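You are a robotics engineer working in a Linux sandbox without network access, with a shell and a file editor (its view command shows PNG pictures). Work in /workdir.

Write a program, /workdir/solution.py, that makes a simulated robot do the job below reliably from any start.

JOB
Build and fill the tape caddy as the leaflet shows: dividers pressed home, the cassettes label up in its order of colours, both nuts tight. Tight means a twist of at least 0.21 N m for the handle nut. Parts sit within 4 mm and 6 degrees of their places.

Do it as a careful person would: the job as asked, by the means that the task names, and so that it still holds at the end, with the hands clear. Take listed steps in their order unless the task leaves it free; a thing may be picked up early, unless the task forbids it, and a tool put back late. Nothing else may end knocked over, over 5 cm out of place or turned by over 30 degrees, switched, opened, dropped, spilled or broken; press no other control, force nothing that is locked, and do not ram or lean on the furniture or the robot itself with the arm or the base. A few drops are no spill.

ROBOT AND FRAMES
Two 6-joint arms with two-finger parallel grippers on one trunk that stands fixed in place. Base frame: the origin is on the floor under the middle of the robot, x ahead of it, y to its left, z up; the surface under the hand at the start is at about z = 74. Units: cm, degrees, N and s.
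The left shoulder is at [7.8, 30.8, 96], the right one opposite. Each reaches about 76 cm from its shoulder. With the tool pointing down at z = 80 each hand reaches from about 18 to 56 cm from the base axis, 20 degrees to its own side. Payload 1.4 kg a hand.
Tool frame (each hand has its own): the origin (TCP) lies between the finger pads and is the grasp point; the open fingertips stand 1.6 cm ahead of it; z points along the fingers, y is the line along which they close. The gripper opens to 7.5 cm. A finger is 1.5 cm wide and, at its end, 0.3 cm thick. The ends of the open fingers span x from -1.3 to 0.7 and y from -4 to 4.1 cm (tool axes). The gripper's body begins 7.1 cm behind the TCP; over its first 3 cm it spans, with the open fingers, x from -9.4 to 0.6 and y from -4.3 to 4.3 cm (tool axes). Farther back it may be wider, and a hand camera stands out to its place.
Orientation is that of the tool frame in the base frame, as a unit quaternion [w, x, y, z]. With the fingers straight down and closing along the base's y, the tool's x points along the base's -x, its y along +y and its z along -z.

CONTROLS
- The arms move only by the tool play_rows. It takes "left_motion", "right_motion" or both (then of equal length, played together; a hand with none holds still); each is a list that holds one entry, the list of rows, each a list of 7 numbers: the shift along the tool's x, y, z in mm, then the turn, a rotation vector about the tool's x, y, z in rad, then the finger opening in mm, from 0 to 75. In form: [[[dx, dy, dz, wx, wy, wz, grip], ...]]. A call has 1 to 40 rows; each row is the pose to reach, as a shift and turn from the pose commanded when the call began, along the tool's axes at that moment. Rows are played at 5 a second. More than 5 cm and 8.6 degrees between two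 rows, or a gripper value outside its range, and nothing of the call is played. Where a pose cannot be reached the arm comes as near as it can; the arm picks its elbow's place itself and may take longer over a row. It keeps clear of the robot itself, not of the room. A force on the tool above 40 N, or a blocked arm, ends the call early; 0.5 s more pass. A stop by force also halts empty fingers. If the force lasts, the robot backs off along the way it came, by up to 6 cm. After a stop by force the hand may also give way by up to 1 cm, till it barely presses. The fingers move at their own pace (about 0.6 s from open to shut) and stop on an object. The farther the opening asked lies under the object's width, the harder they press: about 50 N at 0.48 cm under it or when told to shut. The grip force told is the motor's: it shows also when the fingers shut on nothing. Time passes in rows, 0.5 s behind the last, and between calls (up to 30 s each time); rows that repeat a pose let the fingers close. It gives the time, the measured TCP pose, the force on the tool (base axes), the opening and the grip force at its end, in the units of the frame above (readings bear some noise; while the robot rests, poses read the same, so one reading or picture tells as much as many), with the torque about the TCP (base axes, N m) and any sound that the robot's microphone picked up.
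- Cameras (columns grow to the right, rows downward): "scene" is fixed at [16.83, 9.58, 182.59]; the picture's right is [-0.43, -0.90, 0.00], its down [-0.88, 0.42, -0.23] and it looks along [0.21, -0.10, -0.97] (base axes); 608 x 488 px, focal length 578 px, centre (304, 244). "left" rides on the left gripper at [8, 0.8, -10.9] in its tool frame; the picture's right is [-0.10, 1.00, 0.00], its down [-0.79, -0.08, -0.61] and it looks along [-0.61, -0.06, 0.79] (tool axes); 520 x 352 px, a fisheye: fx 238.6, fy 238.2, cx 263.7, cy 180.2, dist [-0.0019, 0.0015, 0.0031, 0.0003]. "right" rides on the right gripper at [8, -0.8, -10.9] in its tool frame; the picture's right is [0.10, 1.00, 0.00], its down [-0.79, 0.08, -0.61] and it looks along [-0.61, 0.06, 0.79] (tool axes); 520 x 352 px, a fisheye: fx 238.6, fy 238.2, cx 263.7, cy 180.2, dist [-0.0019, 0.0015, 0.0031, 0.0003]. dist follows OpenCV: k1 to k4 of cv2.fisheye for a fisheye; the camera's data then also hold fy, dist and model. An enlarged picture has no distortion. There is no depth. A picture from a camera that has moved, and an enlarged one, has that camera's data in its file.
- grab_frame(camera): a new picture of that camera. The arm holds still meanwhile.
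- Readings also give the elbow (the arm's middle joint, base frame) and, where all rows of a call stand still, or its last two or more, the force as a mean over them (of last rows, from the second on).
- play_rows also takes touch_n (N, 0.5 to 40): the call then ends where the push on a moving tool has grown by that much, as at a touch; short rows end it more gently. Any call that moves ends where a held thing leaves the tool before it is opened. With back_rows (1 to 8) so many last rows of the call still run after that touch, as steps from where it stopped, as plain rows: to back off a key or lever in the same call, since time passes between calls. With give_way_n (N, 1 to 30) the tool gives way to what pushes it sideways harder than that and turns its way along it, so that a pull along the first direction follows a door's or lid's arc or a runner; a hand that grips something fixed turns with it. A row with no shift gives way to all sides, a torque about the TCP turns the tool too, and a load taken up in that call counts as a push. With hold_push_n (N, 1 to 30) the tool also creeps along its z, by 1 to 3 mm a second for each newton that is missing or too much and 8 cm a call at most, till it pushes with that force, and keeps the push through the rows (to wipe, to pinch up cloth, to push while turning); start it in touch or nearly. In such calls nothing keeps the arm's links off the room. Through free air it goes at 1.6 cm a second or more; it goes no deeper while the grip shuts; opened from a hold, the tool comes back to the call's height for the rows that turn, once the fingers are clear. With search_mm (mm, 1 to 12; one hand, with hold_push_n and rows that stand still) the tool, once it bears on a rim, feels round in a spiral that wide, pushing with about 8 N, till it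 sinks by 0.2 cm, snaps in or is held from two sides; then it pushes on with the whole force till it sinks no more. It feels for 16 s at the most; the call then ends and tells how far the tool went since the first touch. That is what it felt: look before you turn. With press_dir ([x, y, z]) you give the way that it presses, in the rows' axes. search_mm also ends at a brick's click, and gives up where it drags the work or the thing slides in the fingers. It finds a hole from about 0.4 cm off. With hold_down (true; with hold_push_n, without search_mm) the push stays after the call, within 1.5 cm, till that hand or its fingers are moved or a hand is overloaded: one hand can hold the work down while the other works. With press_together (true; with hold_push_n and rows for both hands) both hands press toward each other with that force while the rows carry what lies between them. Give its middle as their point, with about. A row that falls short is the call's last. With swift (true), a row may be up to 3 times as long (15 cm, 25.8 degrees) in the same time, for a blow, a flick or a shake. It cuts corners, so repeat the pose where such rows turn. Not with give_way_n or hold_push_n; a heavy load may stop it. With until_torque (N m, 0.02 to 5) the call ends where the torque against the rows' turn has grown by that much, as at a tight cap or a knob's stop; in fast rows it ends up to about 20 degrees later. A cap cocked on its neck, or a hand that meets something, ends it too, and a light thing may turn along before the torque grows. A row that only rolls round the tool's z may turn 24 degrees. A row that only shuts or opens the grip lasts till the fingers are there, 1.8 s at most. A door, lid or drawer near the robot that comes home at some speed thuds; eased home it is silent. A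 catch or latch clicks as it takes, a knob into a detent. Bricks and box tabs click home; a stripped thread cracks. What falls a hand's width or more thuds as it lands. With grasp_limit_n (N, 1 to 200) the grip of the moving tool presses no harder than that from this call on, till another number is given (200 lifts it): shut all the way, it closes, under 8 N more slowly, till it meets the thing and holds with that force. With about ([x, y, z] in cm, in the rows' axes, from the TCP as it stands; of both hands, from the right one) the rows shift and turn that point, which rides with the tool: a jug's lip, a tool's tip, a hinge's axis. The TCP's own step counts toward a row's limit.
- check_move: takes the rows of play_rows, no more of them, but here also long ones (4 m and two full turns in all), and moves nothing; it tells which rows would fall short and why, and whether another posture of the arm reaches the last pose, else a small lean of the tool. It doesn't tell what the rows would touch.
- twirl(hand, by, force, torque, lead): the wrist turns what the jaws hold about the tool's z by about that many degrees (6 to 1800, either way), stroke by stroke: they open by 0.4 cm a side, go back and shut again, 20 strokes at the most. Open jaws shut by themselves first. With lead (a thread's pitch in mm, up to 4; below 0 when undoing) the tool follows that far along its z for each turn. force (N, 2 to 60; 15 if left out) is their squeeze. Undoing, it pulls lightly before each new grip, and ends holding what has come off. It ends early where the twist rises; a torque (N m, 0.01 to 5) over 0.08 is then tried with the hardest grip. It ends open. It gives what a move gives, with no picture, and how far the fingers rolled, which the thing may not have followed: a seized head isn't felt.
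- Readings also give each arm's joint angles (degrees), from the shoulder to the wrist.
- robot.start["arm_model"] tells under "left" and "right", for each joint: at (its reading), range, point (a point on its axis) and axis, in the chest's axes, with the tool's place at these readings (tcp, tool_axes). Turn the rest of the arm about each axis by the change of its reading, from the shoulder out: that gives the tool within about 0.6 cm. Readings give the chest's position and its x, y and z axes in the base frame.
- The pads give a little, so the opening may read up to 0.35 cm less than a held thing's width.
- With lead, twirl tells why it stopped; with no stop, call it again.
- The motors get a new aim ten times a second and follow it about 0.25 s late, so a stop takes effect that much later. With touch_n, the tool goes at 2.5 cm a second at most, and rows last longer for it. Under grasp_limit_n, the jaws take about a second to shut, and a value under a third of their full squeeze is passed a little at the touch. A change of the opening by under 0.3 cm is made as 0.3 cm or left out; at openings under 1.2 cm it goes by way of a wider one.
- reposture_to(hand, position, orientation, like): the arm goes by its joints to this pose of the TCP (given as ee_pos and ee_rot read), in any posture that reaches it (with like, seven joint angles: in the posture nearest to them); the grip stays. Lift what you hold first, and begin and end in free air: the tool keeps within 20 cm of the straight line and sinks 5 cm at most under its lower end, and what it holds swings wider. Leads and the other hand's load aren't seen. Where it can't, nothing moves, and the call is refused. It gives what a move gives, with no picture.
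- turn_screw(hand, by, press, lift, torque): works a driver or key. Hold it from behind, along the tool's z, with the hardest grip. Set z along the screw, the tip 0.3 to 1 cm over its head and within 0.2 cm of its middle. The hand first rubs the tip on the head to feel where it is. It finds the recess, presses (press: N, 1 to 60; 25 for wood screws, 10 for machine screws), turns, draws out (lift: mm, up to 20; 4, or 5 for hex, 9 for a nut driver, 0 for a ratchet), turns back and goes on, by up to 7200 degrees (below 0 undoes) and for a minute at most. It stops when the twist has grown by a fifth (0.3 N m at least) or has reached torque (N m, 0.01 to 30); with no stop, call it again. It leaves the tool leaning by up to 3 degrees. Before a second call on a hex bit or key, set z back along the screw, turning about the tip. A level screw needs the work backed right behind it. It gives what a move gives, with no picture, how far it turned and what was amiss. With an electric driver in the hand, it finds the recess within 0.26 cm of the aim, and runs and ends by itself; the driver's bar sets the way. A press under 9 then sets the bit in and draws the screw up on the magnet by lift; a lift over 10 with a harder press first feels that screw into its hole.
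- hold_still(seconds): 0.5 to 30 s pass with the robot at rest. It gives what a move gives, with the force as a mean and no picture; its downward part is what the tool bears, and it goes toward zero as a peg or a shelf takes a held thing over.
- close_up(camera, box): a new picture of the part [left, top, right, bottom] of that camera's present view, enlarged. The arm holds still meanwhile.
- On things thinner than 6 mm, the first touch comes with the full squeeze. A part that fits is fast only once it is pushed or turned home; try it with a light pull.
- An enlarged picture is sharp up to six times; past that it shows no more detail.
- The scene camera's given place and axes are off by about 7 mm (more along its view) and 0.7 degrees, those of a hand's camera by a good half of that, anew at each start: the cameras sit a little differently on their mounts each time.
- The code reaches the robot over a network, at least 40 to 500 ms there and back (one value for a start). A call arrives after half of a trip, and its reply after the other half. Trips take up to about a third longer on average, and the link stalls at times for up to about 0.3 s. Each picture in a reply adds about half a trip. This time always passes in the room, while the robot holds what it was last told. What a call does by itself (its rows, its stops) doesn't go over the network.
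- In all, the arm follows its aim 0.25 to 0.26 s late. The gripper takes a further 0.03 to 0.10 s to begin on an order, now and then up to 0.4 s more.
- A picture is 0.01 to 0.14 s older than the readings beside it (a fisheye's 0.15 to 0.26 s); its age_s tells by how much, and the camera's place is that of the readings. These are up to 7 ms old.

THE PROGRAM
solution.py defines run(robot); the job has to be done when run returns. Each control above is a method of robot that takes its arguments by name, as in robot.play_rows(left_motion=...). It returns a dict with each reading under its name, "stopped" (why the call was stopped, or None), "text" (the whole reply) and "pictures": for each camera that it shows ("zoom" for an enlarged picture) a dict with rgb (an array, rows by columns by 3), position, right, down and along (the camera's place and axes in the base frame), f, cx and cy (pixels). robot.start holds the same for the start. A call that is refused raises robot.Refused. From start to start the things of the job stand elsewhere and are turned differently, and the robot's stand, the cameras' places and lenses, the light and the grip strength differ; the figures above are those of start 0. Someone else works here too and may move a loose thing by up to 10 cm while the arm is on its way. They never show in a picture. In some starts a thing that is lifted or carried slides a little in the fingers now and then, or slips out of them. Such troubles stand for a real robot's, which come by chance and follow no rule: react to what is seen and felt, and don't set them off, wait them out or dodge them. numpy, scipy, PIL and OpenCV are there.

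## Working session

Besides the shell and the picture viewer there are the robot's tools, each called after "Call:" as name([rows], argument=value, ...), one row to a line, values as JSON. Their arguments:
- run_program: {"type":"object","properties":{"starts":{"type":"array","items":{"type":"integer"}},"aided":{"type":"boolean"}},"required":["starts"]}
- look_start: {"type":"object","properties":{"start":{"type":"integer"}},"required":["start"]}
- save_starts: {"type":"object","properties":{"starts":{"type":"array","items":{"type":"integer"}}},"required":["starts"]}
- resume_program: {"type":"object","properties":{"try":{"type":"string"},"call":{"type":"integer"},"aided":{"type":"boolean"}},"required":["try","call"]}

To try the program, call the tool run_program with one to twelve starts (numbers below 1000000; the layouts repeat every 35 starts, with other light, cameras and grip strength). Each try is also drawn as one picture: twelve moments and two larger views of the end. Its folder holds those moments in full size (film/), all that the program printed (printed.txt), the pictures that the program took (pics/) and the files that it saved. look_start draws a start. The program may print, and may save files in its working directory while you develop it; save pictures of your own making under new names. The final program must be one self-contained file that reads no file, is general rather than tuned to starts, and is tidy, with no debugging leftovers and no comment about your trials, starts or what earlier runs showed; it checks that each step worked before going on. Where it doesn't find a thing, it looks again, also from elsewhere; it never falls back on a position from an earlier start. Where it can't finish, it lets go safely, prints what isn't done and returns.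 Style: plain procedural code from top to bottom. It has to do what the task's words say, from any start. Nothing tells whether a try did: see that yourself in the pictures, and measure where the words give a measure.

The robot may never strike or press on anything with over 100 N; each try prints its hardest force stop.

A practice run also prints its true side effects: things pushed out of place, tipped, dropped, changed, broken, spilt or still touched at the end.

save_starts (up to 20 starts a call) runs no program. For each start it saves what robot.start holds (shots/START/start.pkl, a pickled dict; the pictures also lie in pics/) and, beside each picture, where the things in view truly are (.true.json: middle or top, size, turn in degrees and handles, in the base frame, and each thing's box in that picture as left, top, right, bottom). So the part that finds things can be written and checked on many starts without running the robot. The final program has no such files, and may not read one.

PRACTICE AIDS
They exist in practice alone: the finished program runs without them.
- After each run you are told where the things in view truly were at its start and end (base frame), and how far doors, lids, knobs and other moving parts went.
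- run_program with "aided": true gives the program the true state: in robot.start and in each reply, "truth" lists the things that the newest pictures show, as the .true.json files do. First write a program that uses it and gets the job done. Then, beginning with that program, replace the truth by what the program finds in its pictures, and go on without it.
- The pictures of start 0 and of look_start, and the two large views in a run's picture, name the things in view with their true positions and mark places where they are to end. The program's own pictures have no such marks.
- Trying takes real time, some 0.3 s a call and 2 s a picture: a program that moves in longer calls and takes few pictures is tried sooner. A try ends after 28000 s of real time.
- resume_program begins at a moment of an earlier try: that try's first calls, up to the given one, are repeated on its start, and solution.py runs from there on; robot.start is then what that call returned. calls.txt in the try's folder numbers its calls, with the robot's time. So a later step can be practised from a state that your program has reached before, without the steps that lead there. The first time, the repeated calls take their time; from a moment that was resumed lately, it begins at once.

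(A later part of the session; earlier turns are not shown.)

```bash
cd /workdir; for s in 1 3 4 5 6 7; do echo "=== $s"; grep -E "SETBACK|BLOCKED|LOST|FAILED|LEFT|CRASH|ODD|inspected|not workable|ORDER" runs/024_start$s/log.txt | grep -v "'heard': 'snap'" | cut -c1-170 | head -60; done
```

```text
=== 1
[52 89s 11] ORDER ['green', 'red', 'blue', 'yellow', 'purple', 'orange', 'black'] missing []
[140 231s 19] BLOCKED divider 3 1.26
[782 1145s 63] BLOCKED blue 3.81
[800 1166s 64] BLOCKED blue 3.82
[987 1408s 76] not workable
[987 1408s 76] SETBACK fit
[1128 1588s 83] BLOCKED nut 2 0.508
[1359 1956s 88] FAILED nut 1
[1360 1956s 89] FAILED nut 1
[1361 1956s 90] FAILED nut 1
[1361 1956s 90] LEFT ['nut 1']
=== 3
[46 101s 11] ORDER ['green', 'red', 'blue', 'yellow', 'purple', 'orange', 'black'] missing []
[631 1012s 59] play_rows ODD {'stopped': 'stopped in row 4 (left hand): the held thing left the tool; the commanded pose is now the measured one'}
[632 1016s 59] LOST red
[632 1016s 59] SETBACK fit
[744 1234s 74] FAILED red
[856 1442s 89] FAILED red
[968 1661s 104] FAILED red
[968 1661s 104] LEFT ['red']
[2035 3548s 187] LOST red
=== 4
[46 73s 10] ORDER ['green', 'red', 'blue', 'yellow', 'purple', 'orange', 'black'] missing []
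[141 208s 18] SETBACK pick
[142 208s 19] LOST divider 2
[465 655s 44] not workable
[465 655s 44] SETBACK fit
[489 688s 48] not workable
[489 688s 48] SETBACK fit
[531 740s 53] BLOCKED divider 3 0.963
[553 765s 54] BLOCKED divider 3 0.912
[567 783s 54] BLOCKED divider 3 0.807
[579 798s 54] BLOCKED divider 3 0.889
[598 819s 56] BLOCKED divider 3 1.1
[793 1076s 67] inspected green True 1.78
[796 1079s 68] inspected green True 1.84
[796 1079s 68] SETBACK fit
=== 5
[44 83s 10] ORDER ['green', 'red', 'blue', 'yellow', 'purple', 'orange', 'black'] missing []
[140 264s 20] LOST divider 1
[274 491s 31] BLOCKED divider 4 1.18
[784 1298s 63] inspected yellow False 3.36
[787 1302s 63] inspected yellow False 3.4
[787 1302s 63] SETBACK fit
[788 1302s 63] LOST yellow
[896 1493s 78] FAILED yellow
[1007 1698s 94] FAILED yellow
[1120 1894s 109] FAILED yellow
[1120 1894s 109] LEFT ['yellow']
[2095 3676s 191] FAILED bottle
[2151 3780s 200] FAILED bottle
[2210 3886s 211] FAILED bottle
[2210 3886s 211] LEFT ['bottle']
=== 6
[43 73s 10] ORDER ['green', 'red', 'blue', 'yellow', 'purple', 'orange', 'black'] missing []
[836 1084s 59] inspected orange True 1.99
[839 1086s 59] inspected orange True 1.63
[839 1086s 59] SETBACK fit
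[1339 1869s 78] play_rows ODD {'left hand out of reach, approached as far as the arm can': 'row 18 (row 18: the arm would meet the other arm; short by 3.3 cm and 3.0 degr
[1349 1879s 78] BLOCKED bottle 1.6
[1363 1892s 80] BLOCKED bottle 1.64
[1374 1904s 80] BLOCKED bottle 1.36
[1380 1911s 80] BLOCKED bottle 1.67
[1392 1922s 81] BLOCKED bottle 1.72
[1401 1932s 81] BLOCKED bottle 1.53
[1409 1941s 81] BLOCKED bottle 1.69
[1412 1945s 81] SETBACK fit
[1428 1958s 83] BLOCKED bottle 1.57
[1443 1971s 84] BLOCKED bottle 1.36
[1452 1981s 84] BLOCKED bottle 1.66
[1459 1989s 84] BLOCKED bottle 1.51
[1473 2001s 85] BLOCKED bottle 1.47
[1482 2011s 85] BLOCKED bottle 1.44
[1490 2020s 85] BLOCKED bottle 1.48
[1493 2024s 85] SETBACK fit
[1494 2026s 86] play_rows ODD {'right hand out of reach, approached as far as the arm can': 'row 6 (row 6: joint 4 at its end (1 is at the shoulder); short by 2.1 cm and 
=== 7
[50 80s 11] ORDER ['green', 'red', 'blue', 'yellow', 'purple', 'orange', 'black'] missing []
[226 348s 25] BLOCKED divider 1 0.724
[957 1337s 66] BLOCKED nut 2 0.521
```

```bash
cd /workdir && for s in 8 9 10 12 13 14; do echo "=== $s"; grep -E "SETBACK|BLOCKED|LOST|FAILED|LEFT|CRASH|ODD|inspected|not workable|ORDER" runs/024_start$s/log.txt | grep -v "'heard': 'snap'" | cut -c1-170 | head -45; done
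```

```text
=== 8
[45 85s 10] ORDER ['green', 'red', 'blue', 'yellow', 'purple', 'orange', 'black'] missing []
[348 585s 33] BLOCKED divider 4 1.33
[704 1104s 54] BLOCKED red 3.11
[739 1149s 56] inspected red True 1.2
[742 1152s 56] inspected red True 1.33
[742 1152s 56] SETBACK fit
[1222 1846s 78] FAILED nut 1
[1255 1884s 79] BLOCKED nut 2 0.957
[1274 1904s 80] BLOCKED nut 2 0.879
[1285 1919s 80] BLOCKED nut 2 1
[1295 1932s 80] BLOCKED nut 2 0.842
[1313 1952s 81] BLOCKED nut 2 0.89
[1326 1969s 81] BLOCKED nut 2 0.854
[1338 1985s 81] BLOCKED nut 2 0.936
[1341 1988s 82] SETBACK fit
[1363 2011s 83] BLOCKED nut 2 1.04
[1380 2029s 84] BLOCKED nut 2 0.932
[1391 2044s 84] BLOCKED nut 2 0.967
[1404 2062s 84] BLOCKED nut 2 0.945
[1421 2080s 85] BLOCKED nut 2 0.893
[1434 2098s 85] BLOCKED nut 2 0.852
[1447 2115s 85] BLOCKED nut 2 0.813
[1450 2118s 85] SETBACK fit
[1450 2118s 86] FAILED nut 2
[1450 2118s 86] LEFT ['nut 1', 'nut 2']
=== 9
[37 63s 10] ORDER None missing []
=== 10
[46 96s 10] ORDER ['green', 'red', 'blue', 'yellow', 'purple', 'orange', 'black'] missing []
[54 118s 14] LOST divider 4
[54 118s 14] SETBACK pick
[528 1000s 53] SETBACK pick
[529 1000s 55] SETBACK pick
[530 1000s 58] SETBACK pick
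[531 1000s 60] SETBACK pick
[532 1000s 62] SETBACK pick
[533 1000s 65] SETBACK pick
[534 1000s 67] SETBACK pick
[535 1000s 69] SETBACK pick
[536 1000s 71] SETBACK pick
[536 1000s 71] FAILED upright 2
[537 1000s 73] SETBACK pick
[538 1000s 75] SETBACK pick
[539 1000s 77] SETBACK pick
[540 1000s 80] SETBACK pick
[541 1000s 82] SETBACK pick
[542 1000s 84] SETBACK pick
[543 1000s 87] SETBACK pick
[544 1000s 89] SETBACK pick
[545 1000s 91] SETBACK pick
[545 1000s 91] FAILED upright 1
[546 1000s 94] SETBACK pick
[547 1000s 96] SETBACK pick
[548 1000s 99] SETBACK pick
[549 1000s 102] SETBACK pick
[550 1000s 104] SETBACK pick
[551 1000s 107] SETBACK pick
[552 1000s 109] SETBACK pick
[553 1000s 112] SETBACK pick
[554 1000s 114] SETBACK pick
[554 1000s 114] FAILED upright 1
[630 1206s 120] LEFT ['upright 1']
[862 1565s 135] BLOCKED purple 3.72
[882 1592s 137] BLOCKED purple 3.7
[963 1720s 143] SETBACK fit
[969 1736s 144] play_rows ODD {'left hand out of reach, approached as far as the arm can': 'row 1 (row 1: joint 6 at its end (1 is at the shoulder); short by 0.3 cm and 1
[971 1739s 144] play_rows ODD {'left hand out of reach, approached as far as the arm can': 'row 2 (row 2: joint 6 at its end (1 is at the shoulder); short by 0.3 cm and 2
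[972 1740s 144] play_rows ODD {'left hand out of reach, approached as far as the arm can': 'row 1 (row 1: joint 6 at its end (1 is at the shoulder); short by 0.4 cm and 2
[973 1741s 144] play_rows ODD {'left hand out of reach, approached as far as the arm can': 'row 1 (row 1: joint 6 at its end (1 is at the shoulder); short by 0.4 cm and 2
[974 1743s 144] play_rows ODD {'left hand out of reach, approached as far as the arm can': 'row 4 (row 4: joint 6 at its end (1 is at the shoulder); short by 0.8 cm and 1
[978 1746s 145] play_rows ODD {'left hand out of reach, approached as far as the arm can': 'row 4 (row 4: joint 6 at its end (1 is at the shoulder); short by 0.5 cm and 1
[979 1748s 145] play_rows ODD {'left hand out of reach, approached as far as the arm can': 'row 1 (row 1: joint 6 at its end (1 is at the shoulder); short by 0.3 cm and 1
[981 1750s 145] play_rows ODD {'left hand out of reach, approached as far as the arm can': 'row 2 (row 2: joint 6 at its end (1 is at the shoulder); short by 0.3 cm and 2
=== 12
[50 112s 10] ORDER ['green', 'red', 'blue', 'yellow', 'purple', 'orange', 'black'] missing []
[224 442s 27] SETBACK pick
[594 1077s 55] BLOCKED upright 2 13.2
[610 1103s 56] BLOCKED upright 2 13.2
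[620 1118s 56] BLOCKED upright 2 13.2
[631 1135s 56] BLOCKED upright 2 13.1
[646 1155s 57] BLOCKED upright 2 13.2
[733 1327s 58] inspected upright 2 False 0.906
[736 1330s 58] inspected upright 2 False 0.911
[736 1330s 58] SETBACK fit
[741 1338s 59] LOST upright 2
[741 1338s 59] SETBACK pick
[753 1357s 63] play_rows ODD {'left hand out of reach, approached as far as the arm can': 'row 2 (row 2: joint 4 at its end (1 is at the shoulder); short by 0.3 cm and 1.
[783 1416s 63] LOST upright 2
[794 1435s 65] BLOCKED on pick 1.83 0.977 [-0.1  1.4 -0.5]
[795 1438s 65] SETBACK pick
[802 1447s 66] BLOCKED on pick 1.83 1.19 [-0.5  0.1  1.3]
[803 1450s 66] SETBACK pick
[809 1458s 67] BLOCKED on pick 1.83 0.936 [-0.9  2.6  0.4]
[810 1461s 67] SETBACK pick
[816 1469s 68] BLOCKED on pick 1.83 1.16 [0.7 0.1 0.9]
[817 1472s 68] SETBACK pick
[823 1480s 70] BLOCKED on pick 1.83 1.16 [-0.8  0.7  0.9]
[824 1483s 70] SETBACK pick
[830 1494s 71] BLOCKED on pick 1.83 1.1 [ 0.  -1.4 -0.2]
[831 1496s 71] SETBACK pick
[831 1496s 71] FAILED upright 2
[837 1506s 72] BLOCKED on pick 1.83 1.07 [-1.6  1.9  0.6]
[838 1509s 72] SETBACK pick
[845 1519s 74] BLOCKED on pick 1.83 1.16 [-0.2  1.3  1.1]
[846 1521s 74] SETBACK pick
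[853 1532s 76] BLOCKED on pick 1.83 1.08 [-0.9  1.9  0.9]
[854 1534s 76] SETBACK pick
[861 1545s 78] BLOCKED on pick 1.83 1.18 [0.  0.1 1.2]
[862 1547s 78] SETBACK pick
[868 1557s 80] BLOCKED on pick 1.83 0.956 [-1.2  3.4 -0.1]
[869 1560s 80] SETBACK pick
[876 1570s 81] BLOCKED on pick 1.83 1.29 [0.2 1.1 0. ]
[877 1573s 81] SETBACK pick
[883 1582s 83] BLOCKED on pick 1.83 1.03 [ 0.1 -0.3  0.9]
[884 1584s 83] SETBACK pick
[994 1787s 91] BLOCKED on pick 3.19 1.01 [ 1.1 -1.1  0. ]
[995 1790s 91] SETBACK pick
[1001 1798s 92] BLOCKED on pick 3.19 0.95 [ 2.1 -2.1  1.1]
[1002 1801s 92] SETBACK pick
=== 13
[47 92s 11] ORDER ['green', 'red', 'blue', 'yellow', 'purple', 'orange', 'black'] missing []
[210 342s 26] BLOCKED divider 5 1.02
[438 668s 44] BLOCKED divider 3 1.15
[582 854s 54] LOST upright 2
[610 897s 59] LOST upright 2
[627 935s 62] LOST upright 2
[627 935s 62] FAILED upright 2
[647 969s 67] LOST upright 2
[662 984s 70] LOST upright 2
[680 1012s 73] LOST upright 2
[680 1012s 73] FAILED upright 2
[698 1040s 77] LOST upright 2
[711 1049s 81] FAILED upright 2
[711 1049s 81] LEFT ['upright 2']
[790 1149s 85] BLOCKED red 3.88
[859 1238s 89] BLOCKED blue 0.673
=== 14
[92 158s 15] ORDER ['green', 'red', 'blue', 'yellow', 'purple', 'orange', 'black'] missing ['nut 2']
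[789 1186s 70] BLOCKED red 3.92
[949 1419s 77] inspected yellow None 0.951
[952 1422s 77] inspected yellow True 1.2
[952 1422s 77] SETBACK fit
[956 1432s 79] SETBACK pick
[989 1474s 82] BLOCKED yellow 3.81
[1487 2243s 108] FAILED nut 2
[1535 2324s 114] FAILED nut 2
[1584 2408s 120] FAILED nut 2
[1584 2408s 120] LEFT ['nut 2']
[1632 2483s 126] SETBACK fit
[1633 2483s 129] SETBACK fit
[1634 2483s 131] SETBACK fit
[1635 2483s 133] SETBACK fit
[1636 2483s 135] SETBACK fit
[1637 2483s 138] SETBACK fit
[1638 2483s 140] SETBACK fit
[1639 2483s 142] SETBACK fit
[1640 2483s 144] SETBACK fit
[1640 2483s 144] FAILED bottle
[1640 2483s 144] LEFT ['bottle']
```

```bash
cd /workdir && cat src/move.py src/goal.py
```

```text
# ---------------------------------------------------------------- moving without touching

ROOM = {"snaps": 0}
LINK = {}


def other(hand):
    return HANDS[hand == "left"]


def obstacles(without=()):
    """Boxes to keep off: the robot's stand, the walls at the table's ends and all things not in a hand.
    While a thing's place is unknown, all the space in which it could stand counts too."""
    ends = min(ROOM["outline"][:, 1].min(), -55), max(ROOM["outline"][:, 1].max(), 58)
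    boxes = [(shift([4, 0, 85]), np.array([13.0, 50.0, 8.0]))] + [(shift([6, y, 96]), np.full(3, 9.0)) for y in (-30, 30)]
    boxes += [(shift([40, y + 21 * np.sign(y), 100]), np.array([70.0, 20.0, 70.0])) for y in ends]
    if ROOM.get("unsure"):
        boxes.append((shift([60, 0, TABLE]), np.array([40.0, 80.0, 11.0])))
    if "leaflet" not in THING:
        boxes.append((shift([80, 0, TABLE]), np.array([20.0, 50.0, 28.0])))
    for name, thing in THING.items():
        if name not in without and PARENT[name] not in HANDS:
            T = where(name)
            boxes += [(T @ Tb, half) for Tb, half in thing["blocks"]]
    return boxes


def place_balls(T, balls):
    points = balls[:, :3] @ np.swapaxes(T[..., :3, :3], -1, -2) + T[..., None, :3, 3]
    return np.concatenate([points, np.broadcast_to(balls[:, 3:], points.shape[:-1] + (1,))], -1)


def box_gap(points, T, half):
    d = np.abs((points - T[:3, 3]) @ T[:3, :3]) - half
    return np.linalg.norm(np.maximum(d, 0), axis=-1) + np.minimum(d.max(-1), 0)


def clearance(balls, boxes, limit=3.0):
    """The least distance, up to limit, from balls (..., n, 4) to the table and the boxes."""
    flat = balls.reshape(-1, 4)
    x, y, low, wide = flat[:, 0], flat[:, 1], flat[:, 2] - flat[:, 3] - limit, flat[:, 3] + limit
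    gap = np.minimum(low + limit - TABLE, limit)
    if len(flat):
        left, right = (flat[:, :2] - wide[:, None]).min(0), (flat[:, :2] + wide[:, None]).max(0)
        for T, half in boxes:
            reach, c = np.abs(T[:3, :3]) @ half, T[:3, 3]
            if (c[:2] + reach[:2] > left).all() and (c[:2] - reach[:2] < right).all():
                near = np.flatnonzero((low < c[2] + reach[2]) & (np.abs(y - c[1]) < reach[1] + wide))
                near = near[np.abs(x[near] - c[0]) < reach[0] + wide[near]]
                gap[near] = np.minimum(gap[near], box_gap(flat[near, :3], T, half) - flat[near, 3])
    return gap.reshape(balls.shape[:-1]).min(-1)


def tool_at(hand, q):
    return foot_error(hand) @ forward(hand, q + VALUE[hand + " zero"])[0]


def carried_balls(hand):
    balls = hand_balls(hand, round(max(ARM[hand]["gap"], ARM[hand]["grip"] / 10), 1))
    held = ARM[hand]["held"]
    return balls if held is None else np.vstack([balls, place_balls(VALUE[held], part_balls(THING[held]["kind"]))])


def bulk(hand, q):
    """A whole arm as a few big balls, to keep the two arms apart."""
    side = 0.85 if hand == "left" else -0.85
    tool = [(0, 0, 0, 3.0), (-2, 3, -4, 4.0), (-2, -3, -4, 4.0), (-7, 3, -7, 4.0), (-7, -3, -7, 4.0),
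            (-4.4, 0, -12, 4.5), (3, side, -12, 2.5), (8.6, side, -11.8, 2.5)]
    held = ARM[hand]["held"]
    if held is not None:
        tool += [(*p[:3], 1.0) for p in place_balls(VALUE[held], part_balls(THING[held]["kind"]))[::5]]
    return np.concatenate([place_balls(tool_at(hand, q), np.array(tool)), arm_balls(hand, q)], -2)


def arms_gap(mine, theirs):
    d = np.linalg.norm(mine[..., :, None, :3] - theirs[:, :3], axis=-1) - mine[..., :, None, 3] - theirs[:, 3]
    return d.min((-1, -2))


def posture_gap(hand, q, boxes, limit=3.0):
    """The clearance of an arm, with what it carries, from the room and from the other arm."""
    gap = clearance(np.concatenate([place_balls(tool_at(hand, q), carried_balls(hand)), arm_balls(hand, q)[..., :-3, :]],
                                   -2), boxes, limit)
    theirs = bulk(other(hand), np.array([ARM[other(hand)]["joints"], *ARM[other(hand)]["claims"]])).reshape(-1, 4)
    return np.minimum(gap, arms_gap(bulk(hand, q), theirs) - 1.5)


def travel(a, b):
    """About how far the gripper moves between two postures, in cm."""
    return np.linalg.norm((b - a) * [50, 50, 38, 25, 22, 12], axis=-1)


def between(a, b, step):
    n = int(travel(a, b) / step) + 1
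    return a + np.outer(np.arange(1, n + 1) / n, b - a)


def find_route(hand, goal):
    """Corner postures of a clear way to the goal posture, or None. The margin may shrink near both ends."""
    start, boxes, rng = ARM[hand]["joints"], obstacles(), np.random.default_rng(0)
    ends = posture_gap(hand, np.array([start, goal]), boxes)

    def clear(corners, margin):
        for step in (6.0, 1.0):
            q = np.vstack([between(a, b, step) for a, b in zip(corners, corners[1:])])
            need = np.minimum(margin, np.minimum(ends[0] - 0.15 + 0.12 * travel(start, q),
                                                 ends[1] - 0.15 + 0.12 * travel(goal, q)))
            if (posture_gap(hand, q, boxes) < need).any():
                return False
        return True

    def above(q, height):
        """A posture higher up, its tool leaning further if the wrist's range asks for it."""
        T = tool_at(hand, q)
        out = unit((T[:3, 3] - ARM[hand]["foot"]) * [1, 1, 0])
        for lean in np.arange(0, 50, 8) * DEG:
            higher, room = solve(hand, pose(rot(lean * np.cross(out, UP)) @ T[:3, :3], T[:3, 3] + height * UP))
            if room > 1:
                return higher
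        return q + np.array([0, -height / 50, 0, 0, 0, 0])

    low, high = ARM[hand]["range"].T + np.array([[0.05], [-0.05]])
    routes = [[start, goal]]
    routes += [[start, above(start, a), above(goal, b), goal] for a in (0, 4, 9, 15, 22) for b in (0, 4, 9, 15, 22)]
    routes.sort(key=lambda corners: sum(map(travel, corners, corners[1:])))
    for margin in (2.5, 1.2):
        for corners in routes:
            if clear(corners, margin):
                return corners
        for k in range(120):
            first, last = above(start, rng.uniform(0, 18)), above(goal, rng.uniform(0, 18))
            via = (first + last) / 2 + rng.normal([0, -0.2, 0, 0, 0, 0], [0.25, 0.2, 0.3, 0.4, 0.4, 0.4])
            corners = [start, first, np.clip(via, low, high), last, goal]
            if clear(corners, margin):
                return corners
    return None


def take_in(reply):
    for hand in HANDS:
        note_joints(hand, inverse(hand, read_pose(reply, hand))[0])
        ARM[hand]["gap"] = reply[hand + "_finger_gap"]
        ARM[hand]["force"] = np.array(reply.get(hand + "_mean force", reply[hand + "_force"]))
    ROOM["snaps"] += "snap" in str(reply.get("heard"))
    return reply


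def cut_short(reply):
    return bool(reply["stopped"]) or any("reach" in key for key in reply)


def play(hand, poses, **options):
    """Play commanded poses as rows, in as many calls as it takes. Gives the last reply."""
    a, poses = ARM[hand], list(poses)
    while True:
        rows = []
        for T in poses[:40]:
            d = offset(a["command"], T)
            if np.linalg.norm(d[3:]) > 2.6:
                break
            rows.append([float(x) for x in (*(10 * d[:3]), *d[3:], a["grip"])])
        reply = take_in(LINK["robot"].play_rows(**{hand + "_motion": [rows]}, **options))
        a["command"], poses = poses[len(rows) - 1], poses[len(rows):]
        if cut_short(reply):
            a["command"] = read_pose(reply, hand)
        if cut_short(reply) or not poses:
            return reply


def rows_through(hand, postures, step):
    """Commanded poses along a fine chain of postures: at most step cm apart, and closer at both ends."""
    T = np.concatenate([ARM[hand]["command"][None], forward(hand, postures)[0]])
    d = inv(T[:-1]) @ T[1:]
    turn = np.arccos(np.clip((np.trace(d[:, :3, :3], axis1=1, axis2=2) - 1) / 2, -1, 1))
    length = np.r_[0, np.cumsum(np.maximum(np.linalg.norm(d[:, :3, 3], axis=1) / step, turn / (6.5 * DEG)))]
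    marks, at = [], 0.0
    while at < length[-1]:
        at += min(1.0, 0.3 + 0.6 * at, 0.25 + 0.4 * (length[-1] - at))
        marks.append(min(np.searchsorted(length, at), len(T) - 1))
    return list(T[marks]) + [T[-1]]


def go(hand, goal, short=0):
    """Move to a posture round whatever is in the way, or to so many cm short of it. Tells whether it got there."""
    corners = find_route(hand, goal)
    if corners is None:
        return False
    corners[0] = inverse(hand, ARM[hand]["command"])[0]
    chain = np.vstack([between(a, b, 0.25) for a, b in zip(corners, corners[1:])])
    chain = chain[:max(len(chain) - 4 * short, 0)]
    if len(chain) and cut_short(play(hand, rows_through(hand, chain, 3.0 if ARM[hand]["held"] else 4.2))):
        return False
    ARM[hand]["unrest"] = ARM[hand]["unrest"][-30:] + [abs(ARM[hand]["force"][2])]
    return True


def line(A, B, step, turn=4 * DEG):
    d = offset(A, B)
    n = int(max(np.linalg.norm(d[:3]) / step, np.linalg.norm(d[3:]) / turn)) + 1
    return [moved(A, d * k / n) for k in range(1, n + 1)]


def reading_for(hand, T):
    return forward(hand, solve_exactly(hand, T))[0]


def slide(hand, T, step=1.0, **options):
    """Move the true tool straight to T."""
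    goal = reading_for(hand, T)
    return play(hand, line(ARM[hand]["command"], goal, step) + [goal], **options)


def set_grip(hand, cm, **options):
    ARM[hand]["grip"] = float(np.clip(10 * cm, 0, 75))
    return play(hand, [ARM[hand]["command"]] * 3, **options)


PARK = np.radians([-35, -16, 114, 74, 90, 0])


def park(hand):
    return travel(ARM[hand]["joints"], PARK) < 2 or go(hand, PARK)


def reach(hand, goal, also=(), short=0):
    """Go to a posture. The other arm first makes way if it is near that one or those that are to follow."""
    theirs = bulk(other(hand), ARM[other(hand)]["joints"])
    if arms_gap(bulk(hand, np.array([goal, *also])), theirs).min() < 3.5:
        park(other(hand))
    return go(hand, goal, short) or park(other(hand)) and go(hand, goal, short)


def nudge(hand, T, step=0.6, gain=1.0):
    """Move the true tool straight to T, keeping the lead that the command has over the arm."""
    goal = moved(ARM[hand]["command"], gain * offset(where(hand), T))
    return play(hand, line(ARM[hand]["command"], goal, step) + [goal])


def lag(hand):
    """How far the tool stands above its command; it grows with what the tool presses on."""
    return forward(hand, ARM[hand]["joints"])[0][2, 3] - ARM[hand]["command"][2, 3]


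def rise(hand, height):
    """Lift the tool straight up, as far as the arm allows."""
    T = where(hand)
    heights = np.linspace(0, height, 12)
    room = solve(hand, shift(np.outer(heights, UP)) @ T)[1]
    top = heights[max(np.argmax(np.r_[room[1:], -1] < 0.5), 1)]
    start = ARM[hand]["command"]
    low, high = (reading_for(hand, shift(h * UP) @ T) for h in (min(top, 1.0), top))
    return play(hand, line(start, low, 0.5) + line(low, high, 1.2) + [high])


# ---------------------------------------------------------------- where the parts belong

SEAT = dict(divider=PLATE + 1.9, upright=PLATE + 5.25, cassette=PLATE + 3.45, handle=PLATE + 11.3,
            nut=ROD_TOP + 0.42, bottle=4.42)
ENTRY = dict(divider=1.1, upright=13.4, cassette=3.8, handle=2.9, nut=0.6, bottle=1.2)
HOVER = dict(divider=4.5, upright=15.0, cassette=8.0, handle=4.5, nut=2.6, bottle=4.0)


def about(point, angle):
    """A turn about the plumb line through a point."""
    return shift(point) @ spin(angle) @ shift(-np.asarray(point))


def fitting_path(kind, seat):
    """The moves, from its seat, that a part makes on its way in."""
    path = [up(h) for h in np.unique([0, ENTRY[kind] / 2, ENTRY[kind] + 0.4, HOVER[kind]])]
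    return path + [about(seat[:3, 3], -a * DEG) for a in (35, 70) if kind == "nut"]


def plan_fitting(name, x, **options):
    """Plan how to bring a part to its seat at x along the base."""
    kind = THING[name]["kind"]
    seat = where("base") @ shift([x, 0, SEAT[kind]])
    goals = [seat @ spin(a * DEG) for a in range(0, 360, 15 if kind in ROUND else 180)]
    goals += [T @ pose(rot([np.pi, 0, 0]), 0 * UP) for T in goals if kind == "handle"]

    def liking(T, G):
        """Hold a part by its thin sides, and one that must be pressed home where the push goes through it."""
        across = np.abs(G[:, 1 if kind == "handle" else 0, 1]) < 0.9
        return 2.0 * across * (kind not in ROUND) + 1.5 * (1 + (T @ G)[:, 2, 2]) * (1 if kind == "divider" else 0.3)

    return plan_transfer(name, goals, fitting_path(kind, seat), liking, **options)
```

```bash
cd /workdir && cat src/plan.py src/survey.py
```

```text
# ---------------------------------------------------------------- choosing grasps and regrasps

PAD = np.array([(x, 0, z, 0) for z in np.arange(1.45, -1.6, -0.3) for x in np.arange(0.45, -0.7 - 0.85 * (1.6 - z), -0.3)])
ROUND = ("nut", "bottle")
PICK_PATH = [shift(h * UP) for h in (0, 1.5, 3.5)]


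@lru_cache(None)
def grasps(kind):
    """Tool poses in a part's frame, with the width to grip and a cost for each."""
    half, found, angles = np.array(SIZE[kind]) / 2, [], np.arange(72) * 5 * DEG
    palm = np.array([(x, 0, -5.6, 0) for x in range(-9, 2)])
    for i in ([1] if kind in ROUND else np.flatnonzero(half < 3.5)):
        plane = [(i + 1) % 3, (i + 2) % 3]
        face = dict(nut=np.array([0.5, 0.7]), bottle=np.array([1.5, 0.7])).get(kind, half[plane])
        spots = [np.linspace(-1, 1, min(2 * int(h / 1.6) + 3, 9)) * (h - min(0.9, 0.5 * h)) for h in face]
        spots = dict(nut=[(0, 0.15, 0.3), (-0.2, 0, 0.2)], bottle=[(-0.8, 0, 0.7), (0,)]).get(kind, spots)
        for sign in ((1,) if kind in ROUND else (1, -1)):
            R = np.zeros((72, 3, 3))
            R[:, i, 1], R[:, plane, 2] = sign, np.column_stack([np.cos(angles), np.sin(angles)])
            R[:, :, 0] = np.cross(R[:, :, 1], R[:, :, 2])
            for centre in np.stack(np.meshgrid(*spots), -1).reshape(-1, 2) @ np.eye(3)[plane]:
                T = pose(R, centre - R[:, :, 2])
                pads = place_balls(T, PAD)[..., :3]
                inside = (np.abs(pads[..., plane]) < face).all(-1)
                area = 0.09 * inside.sum(1)
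                middle = (pads * inside[..., None]).sum(1) / np.maximum(inside.sum(1), 1)[:, None]
                cost = 0.35 / np.maximum(area, 0.3) + 0.03 * np.linalg.norm(middle, axis=1) + 0.25 * (area > 5)
                cost += 0.6 * (half[i] > 3.2) + (1.5 * np.abs(middle[:, 0]) if kind in ROUND else 0)
                ok = (area > 0.55) & (box_gap(place_balls(T, palm)[..., :3], np.eye(4), half).min(1) > 0.3)
                found += [(g, 2 * half[i], c) for g, c in zip(T[ok], cost[ok])]
    return tuple(np.array(v) for v in zip(*found))


def opening_for(kind, width):
    return np.minimum(width + (0.9 if kind == "cassette" else 1.4), 7.5)


@lru_cache(None)
def rests(kind):
    """The ways a part may be put down on the table: its pose, a cost for how easily it tips, and the grasps
    that keep the fingers level and the gripper off the table."""
    half, G, found = np.array(SIZE[kind]) / 2, grasps(kind)[0], []
    turns = [(0, 0, 0), (0, 90, 0), (0, -90, 0), (180, 0, 0), (90, 0, 0), (-90, 0, 0)]
    for R in [rot(np.radians(turn)) for turn in turns[:1 if kind in ROUND else 6]]:
        extent = np.abs(R) @ half
        T = pose(R, UP * (TABLE + extent[2]))
        ok = (np.abs((T @ G)[:, 2, 1]) < 0.1) & ((T @ G)[:, 2, 2] < 0.1)
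        ok[ok] = clearance(place_balls(T @ G[ok], hand_balls("left", 3.0)), []) > 0.17
        if extent[2] / extent[:2].min() < 6.5:
            found.append((T, 0.04 * extent[2] / extent[:2].min(), ok))
    return found


def reach_cost(hand, T, path):
    """A cost for tool poses from the room in the arm's joints along a path; infinite where there is none."""
    room = np.min([solve(hand, step @ T)[1] for step in path], 0)
    cost = 0.5 * np.clip(1 - room / 16, 0, 1) ** 2 + 0.15 * (1 + T[..., 2, 2]) + 0.6 * (room < 4)
    return np.where(room > 1.5, cost, np.inf)


def crowd_cost(hand, T, opening, path, boxes):
    """A cost for tool poses from how near the gripper and the arm come to other things along a path."""
    gap = np.full(len(T), 1.5)
    for step in path:
        for width in np.unique(opening):
            some = np.flatnonzero((opening == width) & (gap > 0.17))
            there = step @ T[some]
            balls = [place_balls(there, hand_balls(hand, width)), arm_balls(hand, solve(hand, there)[0])[..., :5, :]]
            gap[some] = np.minimum(gap[some], clearance(np.concatenate(balls, -2), boxes, 1.5))
    return np.where(gap > 0.17, 0.25 * (1 - gap / 1.5) + 0.06 / np.maximum(gap, 0.1), np.inf)


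def free_spots(kind, boxes, count):
    """Places on the table, spread out, with the most room round them."""
    x, y = np.meshgrid(np.arange(24, 62, 1.5), np.arange(-48, 48, 1.5))
    P = np.column_stack([x.ravel(), y.ravel(), np.full(x.size, TABLE + 0.5)])
    room = np.min([box_gap(P, T, half) for T, half in boxes], 0)
    near, far = np.sort([np.hypot(*(P - ARM[hand]["foot"])[:, :2].T) for hand in HANDS], 0)
    need = min(max(SIZE[kind][:2]) / 2, 5)
    score = np.minimum(room, 11) - 0.4 * np.maximum(near - 42, 0) - 0.04 * np.maximum(far - 48, 0)
    score[(room < need + 1.5) | (table_margin(P) < need + 2)] = -np.inf
    spots = []
    for k in range(count):
        best = np.argmax(score - 0.5 * np.maximum(far - 48, 0) * (k % 3 == 1))
        if np.isfinite(score[best]):
            spots.append(P[best] * [1, 1, 0])
            score -= 6 * np.exp(-np.sum((P - P[best]) ** 2, 1) / 7.0 ** 2)
            score[best] = -np.inf
    return spots


def table_poses(kind, boxes, count):
    """Poses in which a part could be put down: (pose, cost, usable grasps, number of the place)."""
    found = []
    for n, spot in enumerate(free_spots(kind, boxes, count)):
        near = [(T, half) for T, half in boxes if box_gap(spot + TABLE * UP, T, half) < max(SIZE[kind]) + 2]
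        for rest, toll, usable in rests(kind):
            T = shift(spot) @ spin(np.arange(0, 360, 20) * DEG) @ rest
            P = place_balls(T, part_balls(kind))[..., :3]
            room = np.min([table_margin(P).min(1)] + [box_gap(P, *block).min(1) for block in near], 0)
            found += [(t, toll, usable, n if kind in ROUND else len(found) + k) for k, t in enumerate(T[room > 1.3])]
    return found


def plan_transfer(name, goals, path, liking=None, without=(), spots=9, whim=0.0):
    """The cheapest chain of picks and puts that brings a part to one of the goal poses, where the hand follows
    the path. Gives the cost and a list of steps (hand, pose picked at, grasp, width, pose put at)."""
    kind, holder = THING[name]["kind"], PARENT[name]
    boxes, (G, width, own) = obstacles([name, *without]), grasps(kind)
    own = own + whim * RANDOM.random(len(own))
    starts = [where(name) @ spin(a * DEG) for a in range(0, 360, 15 if kind in ROUND else 360)]
    if holder in HANDS:
        G, width, own = np.r_[G, [inv(VALUE[name])]], np.r_[width, THING[name]["width"]], np.r_[own, 0]
        starts = starts[:1]
    places, n = starts + list(goals), len(G)
    ends, group = len(places), [0] * len(starts) + [1] * len(goals)

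    def costs(T, some, steps):
        return np.concatenate([reach_cost(hand, T @ G[some], steps) + own[some] + 0.5 for hand in HANDS], -1)

    def check(k, columns, row):
        """Add to a place's costs what its surroundings ask."""
        for h, hand in enumerate(HANDS):
            some = np.flatnonzero((columns // n == h) & np.isfinite(row))
            g, at_goal = columns[some] % n, group[k] == 1
            row[some] += crowd_cost(hand, places[k] @ G[g], opening_for(kind, width[g]), path if at_goal else PICK_PATH, boxes)
            row[some] += liking(places[k], G[g]) if liking and at_goal else 0

    def cheapest(M):
        at, trail, best = np.where(np.equal(group, 0), 0.0, np.inf), [], (np.inf, [])
        for _ in range(4):
            holding = (at[:, None] + M).min(0)
            put = (holding + M).min(1)
            trail.append((at, holding, put))
            k = np.argmin(np.where(np.equal(group, 1), put, np.inf))
            if group[k] == 1 and put[k] < best[0]:
                best = (put[k], [])
                for step in range(len(trail) - 1, -1, -1):
                    g = np.argmin(trail[step][1] + M[k])
                    source = np.argmin(trail[step][0] + M[:, g])
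                    best[1].insert(0, (source, g, k))
                    k = np.argmin(np.where(np.equal(group, group[source]), trail[step - 1][2], np.inf))
            at = np.full(max(group) + 1, np.inf)
            np.minimum.at(at, group, put)
            at[:2] = np.inf
            at = at[group]
            if at.min() + 1.4 > best[0]:
                break
        return best

    columns, M = np.arange(2 * n), np.full((ends, 2 * n), np.inf, np.float32)
    for k, T in enumerate(places):
        some = np.flatnonzero((np.abs((T @ G)[:, 2, 1]) < 0.5) & ((T @ G)[:, 2, 2] < 0.25))
        if k == 0 and holder in HANDS:
            M[0, HANDS.index(holder) * n + n - 1] = 0
            continue
        M[k, np.r_[some, some + n]] = costs(T, some, path if group[k] else PICK_PATH[::2])
        check(k, columns, M[k])
    total, chain = cheapest(M)
    first, last = M[:len(starts)].min(0), M[len(starts):].min(0)
    if total > 3.4 and spots and np.isfinite(first.min() + last.min()):
        staged, rng = table_poses(kind, boxes, spots), np.random.default_rng(0)
        usable = {id(u): np.r_[u, True][:n] for _, _, u, _ in staged}
        wanted = np.zeros(n, bool)
        for u in usable.values():
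            for cost in (*first.reshape(2, n), *last.reshape(2, n), own):
                order = np.argsort(np.where(u, cost + 0.4 * rng.random(n), np.inf))[:22]
                wanted[order[np.isfinite(cost[order])]] = True
        some = np.flatnonzero(wanted | (first.reshape(2, n).min(0) == 0))
        columns = np.r_[some, some + n]
        M = np.vstack([M[:, columns], np.full((len(staged), len(columns)), np.inf, np.float32)])
        places, group = places + [p[0] for p in staged], group + [2 + p[3] for p in staged]
        for key, u in usable.items():
            rows, inner = np.flatnonzero([id(p[2]) == key for p in staged]), np.flatnonzero(u[some])
            T = np.array(places)[ends + rows, None]
            cost = costs(T, some[inner], PICK_PATH[::2]) + staged[rows[0]][1] + 0.15
            cost[np.tile((np.abs((T @ G[some[inner]])[..., 2, 1]) > 0.35), 2)] = np.inf
            M[np.ix_(ends + rows, np.r_[inner, inner + len(some)])] = cost
        checked = set(range(ends))
        while True:
            total, chain = cheapest(M)
            doubtful = {k for step in chain for k in step[::2]} - checked
            if not doubtful:
                break
            for k in doubtful:
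                check(k, columns, M[k])
            checked |= doubtful
            if len(checked) > ends + 250:
                M[[k not in checked for k in range(len(M))]] = np.inf
    return total, [(HANDS[columns[g] // n], places[a], G[columns[g] % n], width[columns[g] % n], places[b]) for a, g, b in chain]


# ---------------------------------------------------------------- the survey

DIVIDERS = ["divider %d" % k for k in range(1, 7)]
UPRIGHTS, NUTS = ["upright 1", "upright 2"], ["nut 1", "nut 2"]
LOOSE = ["leaflet", "base", "rack", "handle", "bottle"] + UPRIGHTS + DIVIDERS + NUTS


def find_missing(camera, names):
    """Look for those of the things whose place is unknown. Tells whether all are known now."""
    if any(name not in THING for name in names):
        pic, failed = snapshot(camera), set()
        map_table(pic)
        for name in names:
            kind = "cassette" if name in COLOURS else name.split()[0]
            if name not in THING and name.split()[0] not in failed:
                if not find_in(pic, name, kind, name if name in COLOURS else None):
                    failed.add(name.split()[0])
        keep(pic, list(THING))
    return all(name in THING for name in names)


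def step_aside(hand):
    """Swing an arm to where it hides least of the table from the scene camera."""
    x, y = np.meshgrid(np.arange(27, 70, 3.0), np.arange(-50, 52, 3.0))
    P = np.column_stack([x.ravel(), y.ravel(), np.full(x.size, TABLE + 1)])
    eye, now = where("scene camera")[:3, 3], ARM[hand]["joints"]
    q = np.radians(RANDOM.uniform([-125, -35, 85, 60, 90, 0], [-20, 15, 130, 80, 90, 0], (60, 6)))
    q = q[(posture_gap(hand, q, obstacles()) > 2.5) & (tool_at(hand, q)[:, 2, 2] < -0.8)]
    cost = travel(now, q) / 3000
    for k, posture in enumerate(q):
        ARM[hand]["joints"] = posture
        cost[k] += np.mean(cast(eye, unit(P - eye), arm_solids(hand))[1] >= 0)
    ARM[hand]["joints"] = now
    return any(go(hand, posture) for posture in q[np.argsort(cost)[:3]])


def nearer_hand(point):
    return HANDS[int(point[1] < 0)]


def view_from_above(hand, point, distances):
    patch = point + np.array([(x, y, 0) for x in (-7, 0, 7) for y in (-7, 0, 7)])
    q = find_view(hand, patch, distances, hidden=list(THING), slopes=(40, 88))
    return q is not None and reach(hand, q)


def search(names, near=None):
    """Look for things with every camera, from more and more places. Tells whether all were found."""
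    before, ROOM["unsure"] = ROOM.get("unsure"), True
    spots = [np.array([x, y, TABLE]) for x in (58, 36) for y in (0, 25, -25, 45, -45)]
    spots = [near] * 2 + sorted(spots, key=lambda p: np.linalg.norm(p - near)) if near is not None else spots
    found = find_missing("scene", names)
    for k, spot in enumerate(spots + spots[::-1]):
        hand = nearer_hand(spot) if k % 2 == 0 or abs(spot[1]) > 15 else other(nearer_hand(spot))
        if not found and ARM[hand]["held"] is None and view_from_above(hand, spot, (26, 36)):
            found = find_missing(hand, names)
        if not found and k in (2, len(spots)):
            for hand in HANDS:
                step_aside(hand)
            found = find_missing("scene", names)
    ROOM["unsure"] = before
    return found


def calibrate(hand):
    """Learn an arm's true geometry by looking at the base from several sides."""
    pics, sights, good = [], [], 0

    def liking(sight):
        return sum(3 * np.exp(-np.sum((sight - earlier) ** 2, 1) / 0.3) for earlier in sights) + 0 * sight[:, 0]

    for k in range(9):
        q = find_view(hand, corners_of("base"), (32, 42) if good < 2 else (24, 36), liking, ["base"])
        if good < 5 and q is not None and reach(hand, q):
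            sights.append(unit(where("base")[:3, 3] - where(hand + " camera")[:3, 3]))
            pics.append(snapshot(hand))
            fit = fit_thing(pics[-1], "base")
            if fit["share"] < 0.6:
                fit = max(fit, *[fit_thing(pics[-1], "base", variances(cm, 2 * cm)) for cm in (1.0, 2.5)], key=lambda f: f["share"])
            log("calibrate", hand, fit["share"], fit["count"], fit["surprise"], fit["change"] * [1, 1, 1, 57, 57, 57])
            if fit["share"] > 0.5:
                believe(fit)
                good += 1
            keep(pics[-1], ["base"])
        if good == 3 and q is not None:
            find_missing(hand, LOOSE)
        if good == 5:
            break
    return bool(pics) and calibrate_mount(hand, pics) and good >= 3


def read_colours(pic, spots, hidden):
    """The colours at seven groups of points, each colour once, or None if the picture leaves doubt."""
    P = apply(inv(where(pic["camera"] + " camera")), spots)
    uv, dist = project(pic, P), np.linalg.norm(P, axis=-1)
    depth = cast(0 * UP, unit(P).reshape(-1, 3), surroundings(pic, [hidden]))[0].reshape(dist.shape)
    seen, tone = in_view(pic, uv, 3) & (depth > dist - 0.5), pick_pixels(tones(pic), uv)
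    if seen.sum(1).min() < 3:
        return None
    distance = np.array([[np.median(np.linalg.norm((t[s] - TONE[c][0]) / TONE[c][1] * [1, 1, 0.5], axis=1))
                          for c in COLOURS] for t, s in zip(tone, seen)])
    order = linear_sum_assignment(distance)[1]
    log("colours", hidden, [COLOURS[k] for k in order], distance[range(7), order], np.sort(distance)[:, 1])
    return [COLOURS[k] for k in order] if (distance.argmin(1) == order).all() and distance[range(7), order].max() < 2.5 else None


def colours_on(name, spots):
    """Read a row of colours on a thing, with the scene camera or else from nearer."""
    for camera in ("scene", "left", "right", "left", "right", "left"):
        flat = apply(where(name), spots.reshape(-1, 3))
        if camera in HANDS:
            q = find_view(camera, flat[::5], (22, 42), hidden=[name], slopes=(20, 60) if name == "leaflet" else (55, 88))
            if q is None or not reach(camera, q):
                continue
        pic = snapshot(camera, flat, 25)
        found = track(pic, name) and read_colours(pic, apply(where(name), spots), name)
        keep(pic, [name])
        if found:
            return found
    return None


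def survey():
    """Find all things, calibrate both arms and read the colours. Gives the leaflet's order, or None."""
    ROOM.update(lens=LINK["robot"].start["pictures"]["scene"], unsure=True)
    map_table(adopt(ROOM["lens"], "scene"))
    for hand in HANDS:
        step_aside(hand)
    find_missing("scene", LOOSE)
    if not search(["leaflet", "base"]):
        return None
    for hand in HANDS:
        if not calibrate(hand) and not calibrate(hand):
            return None
    search(LOOSE)
    patch = np.array([(x, side * y, 0) for x in (-0.3, 0, 0.3) for y in (3.8, 4.3, 4.8) for side in (-1, 1)])
    drawn = np.array([[MIDDLE + PITCH * (k - 3), 0, 0] + patch for k in range(7)])
    order = colours_on("leaflet", PANEL + 0.518 * drawn[..., [2, 0, 1]] * [1, -1, 1])
    racked = "rack" in THING and colours_on("rack", np.array([slot + 3.45 * UP + patch for slot in RACK_SLOTS]))
    for colour, slot in zip(racked or (), RACK_SLOTS):
        add_thing(colour, "cassette", shift(slot), variances([0.1, 0.15, 0.03], [0.1, 1.0, 0.7]), colour, "rack")
        THING["rack"]["shape"] = THING["rack"]["shape"][:1]
    ROOM["unsure"] = False
    return order if racked else None
```

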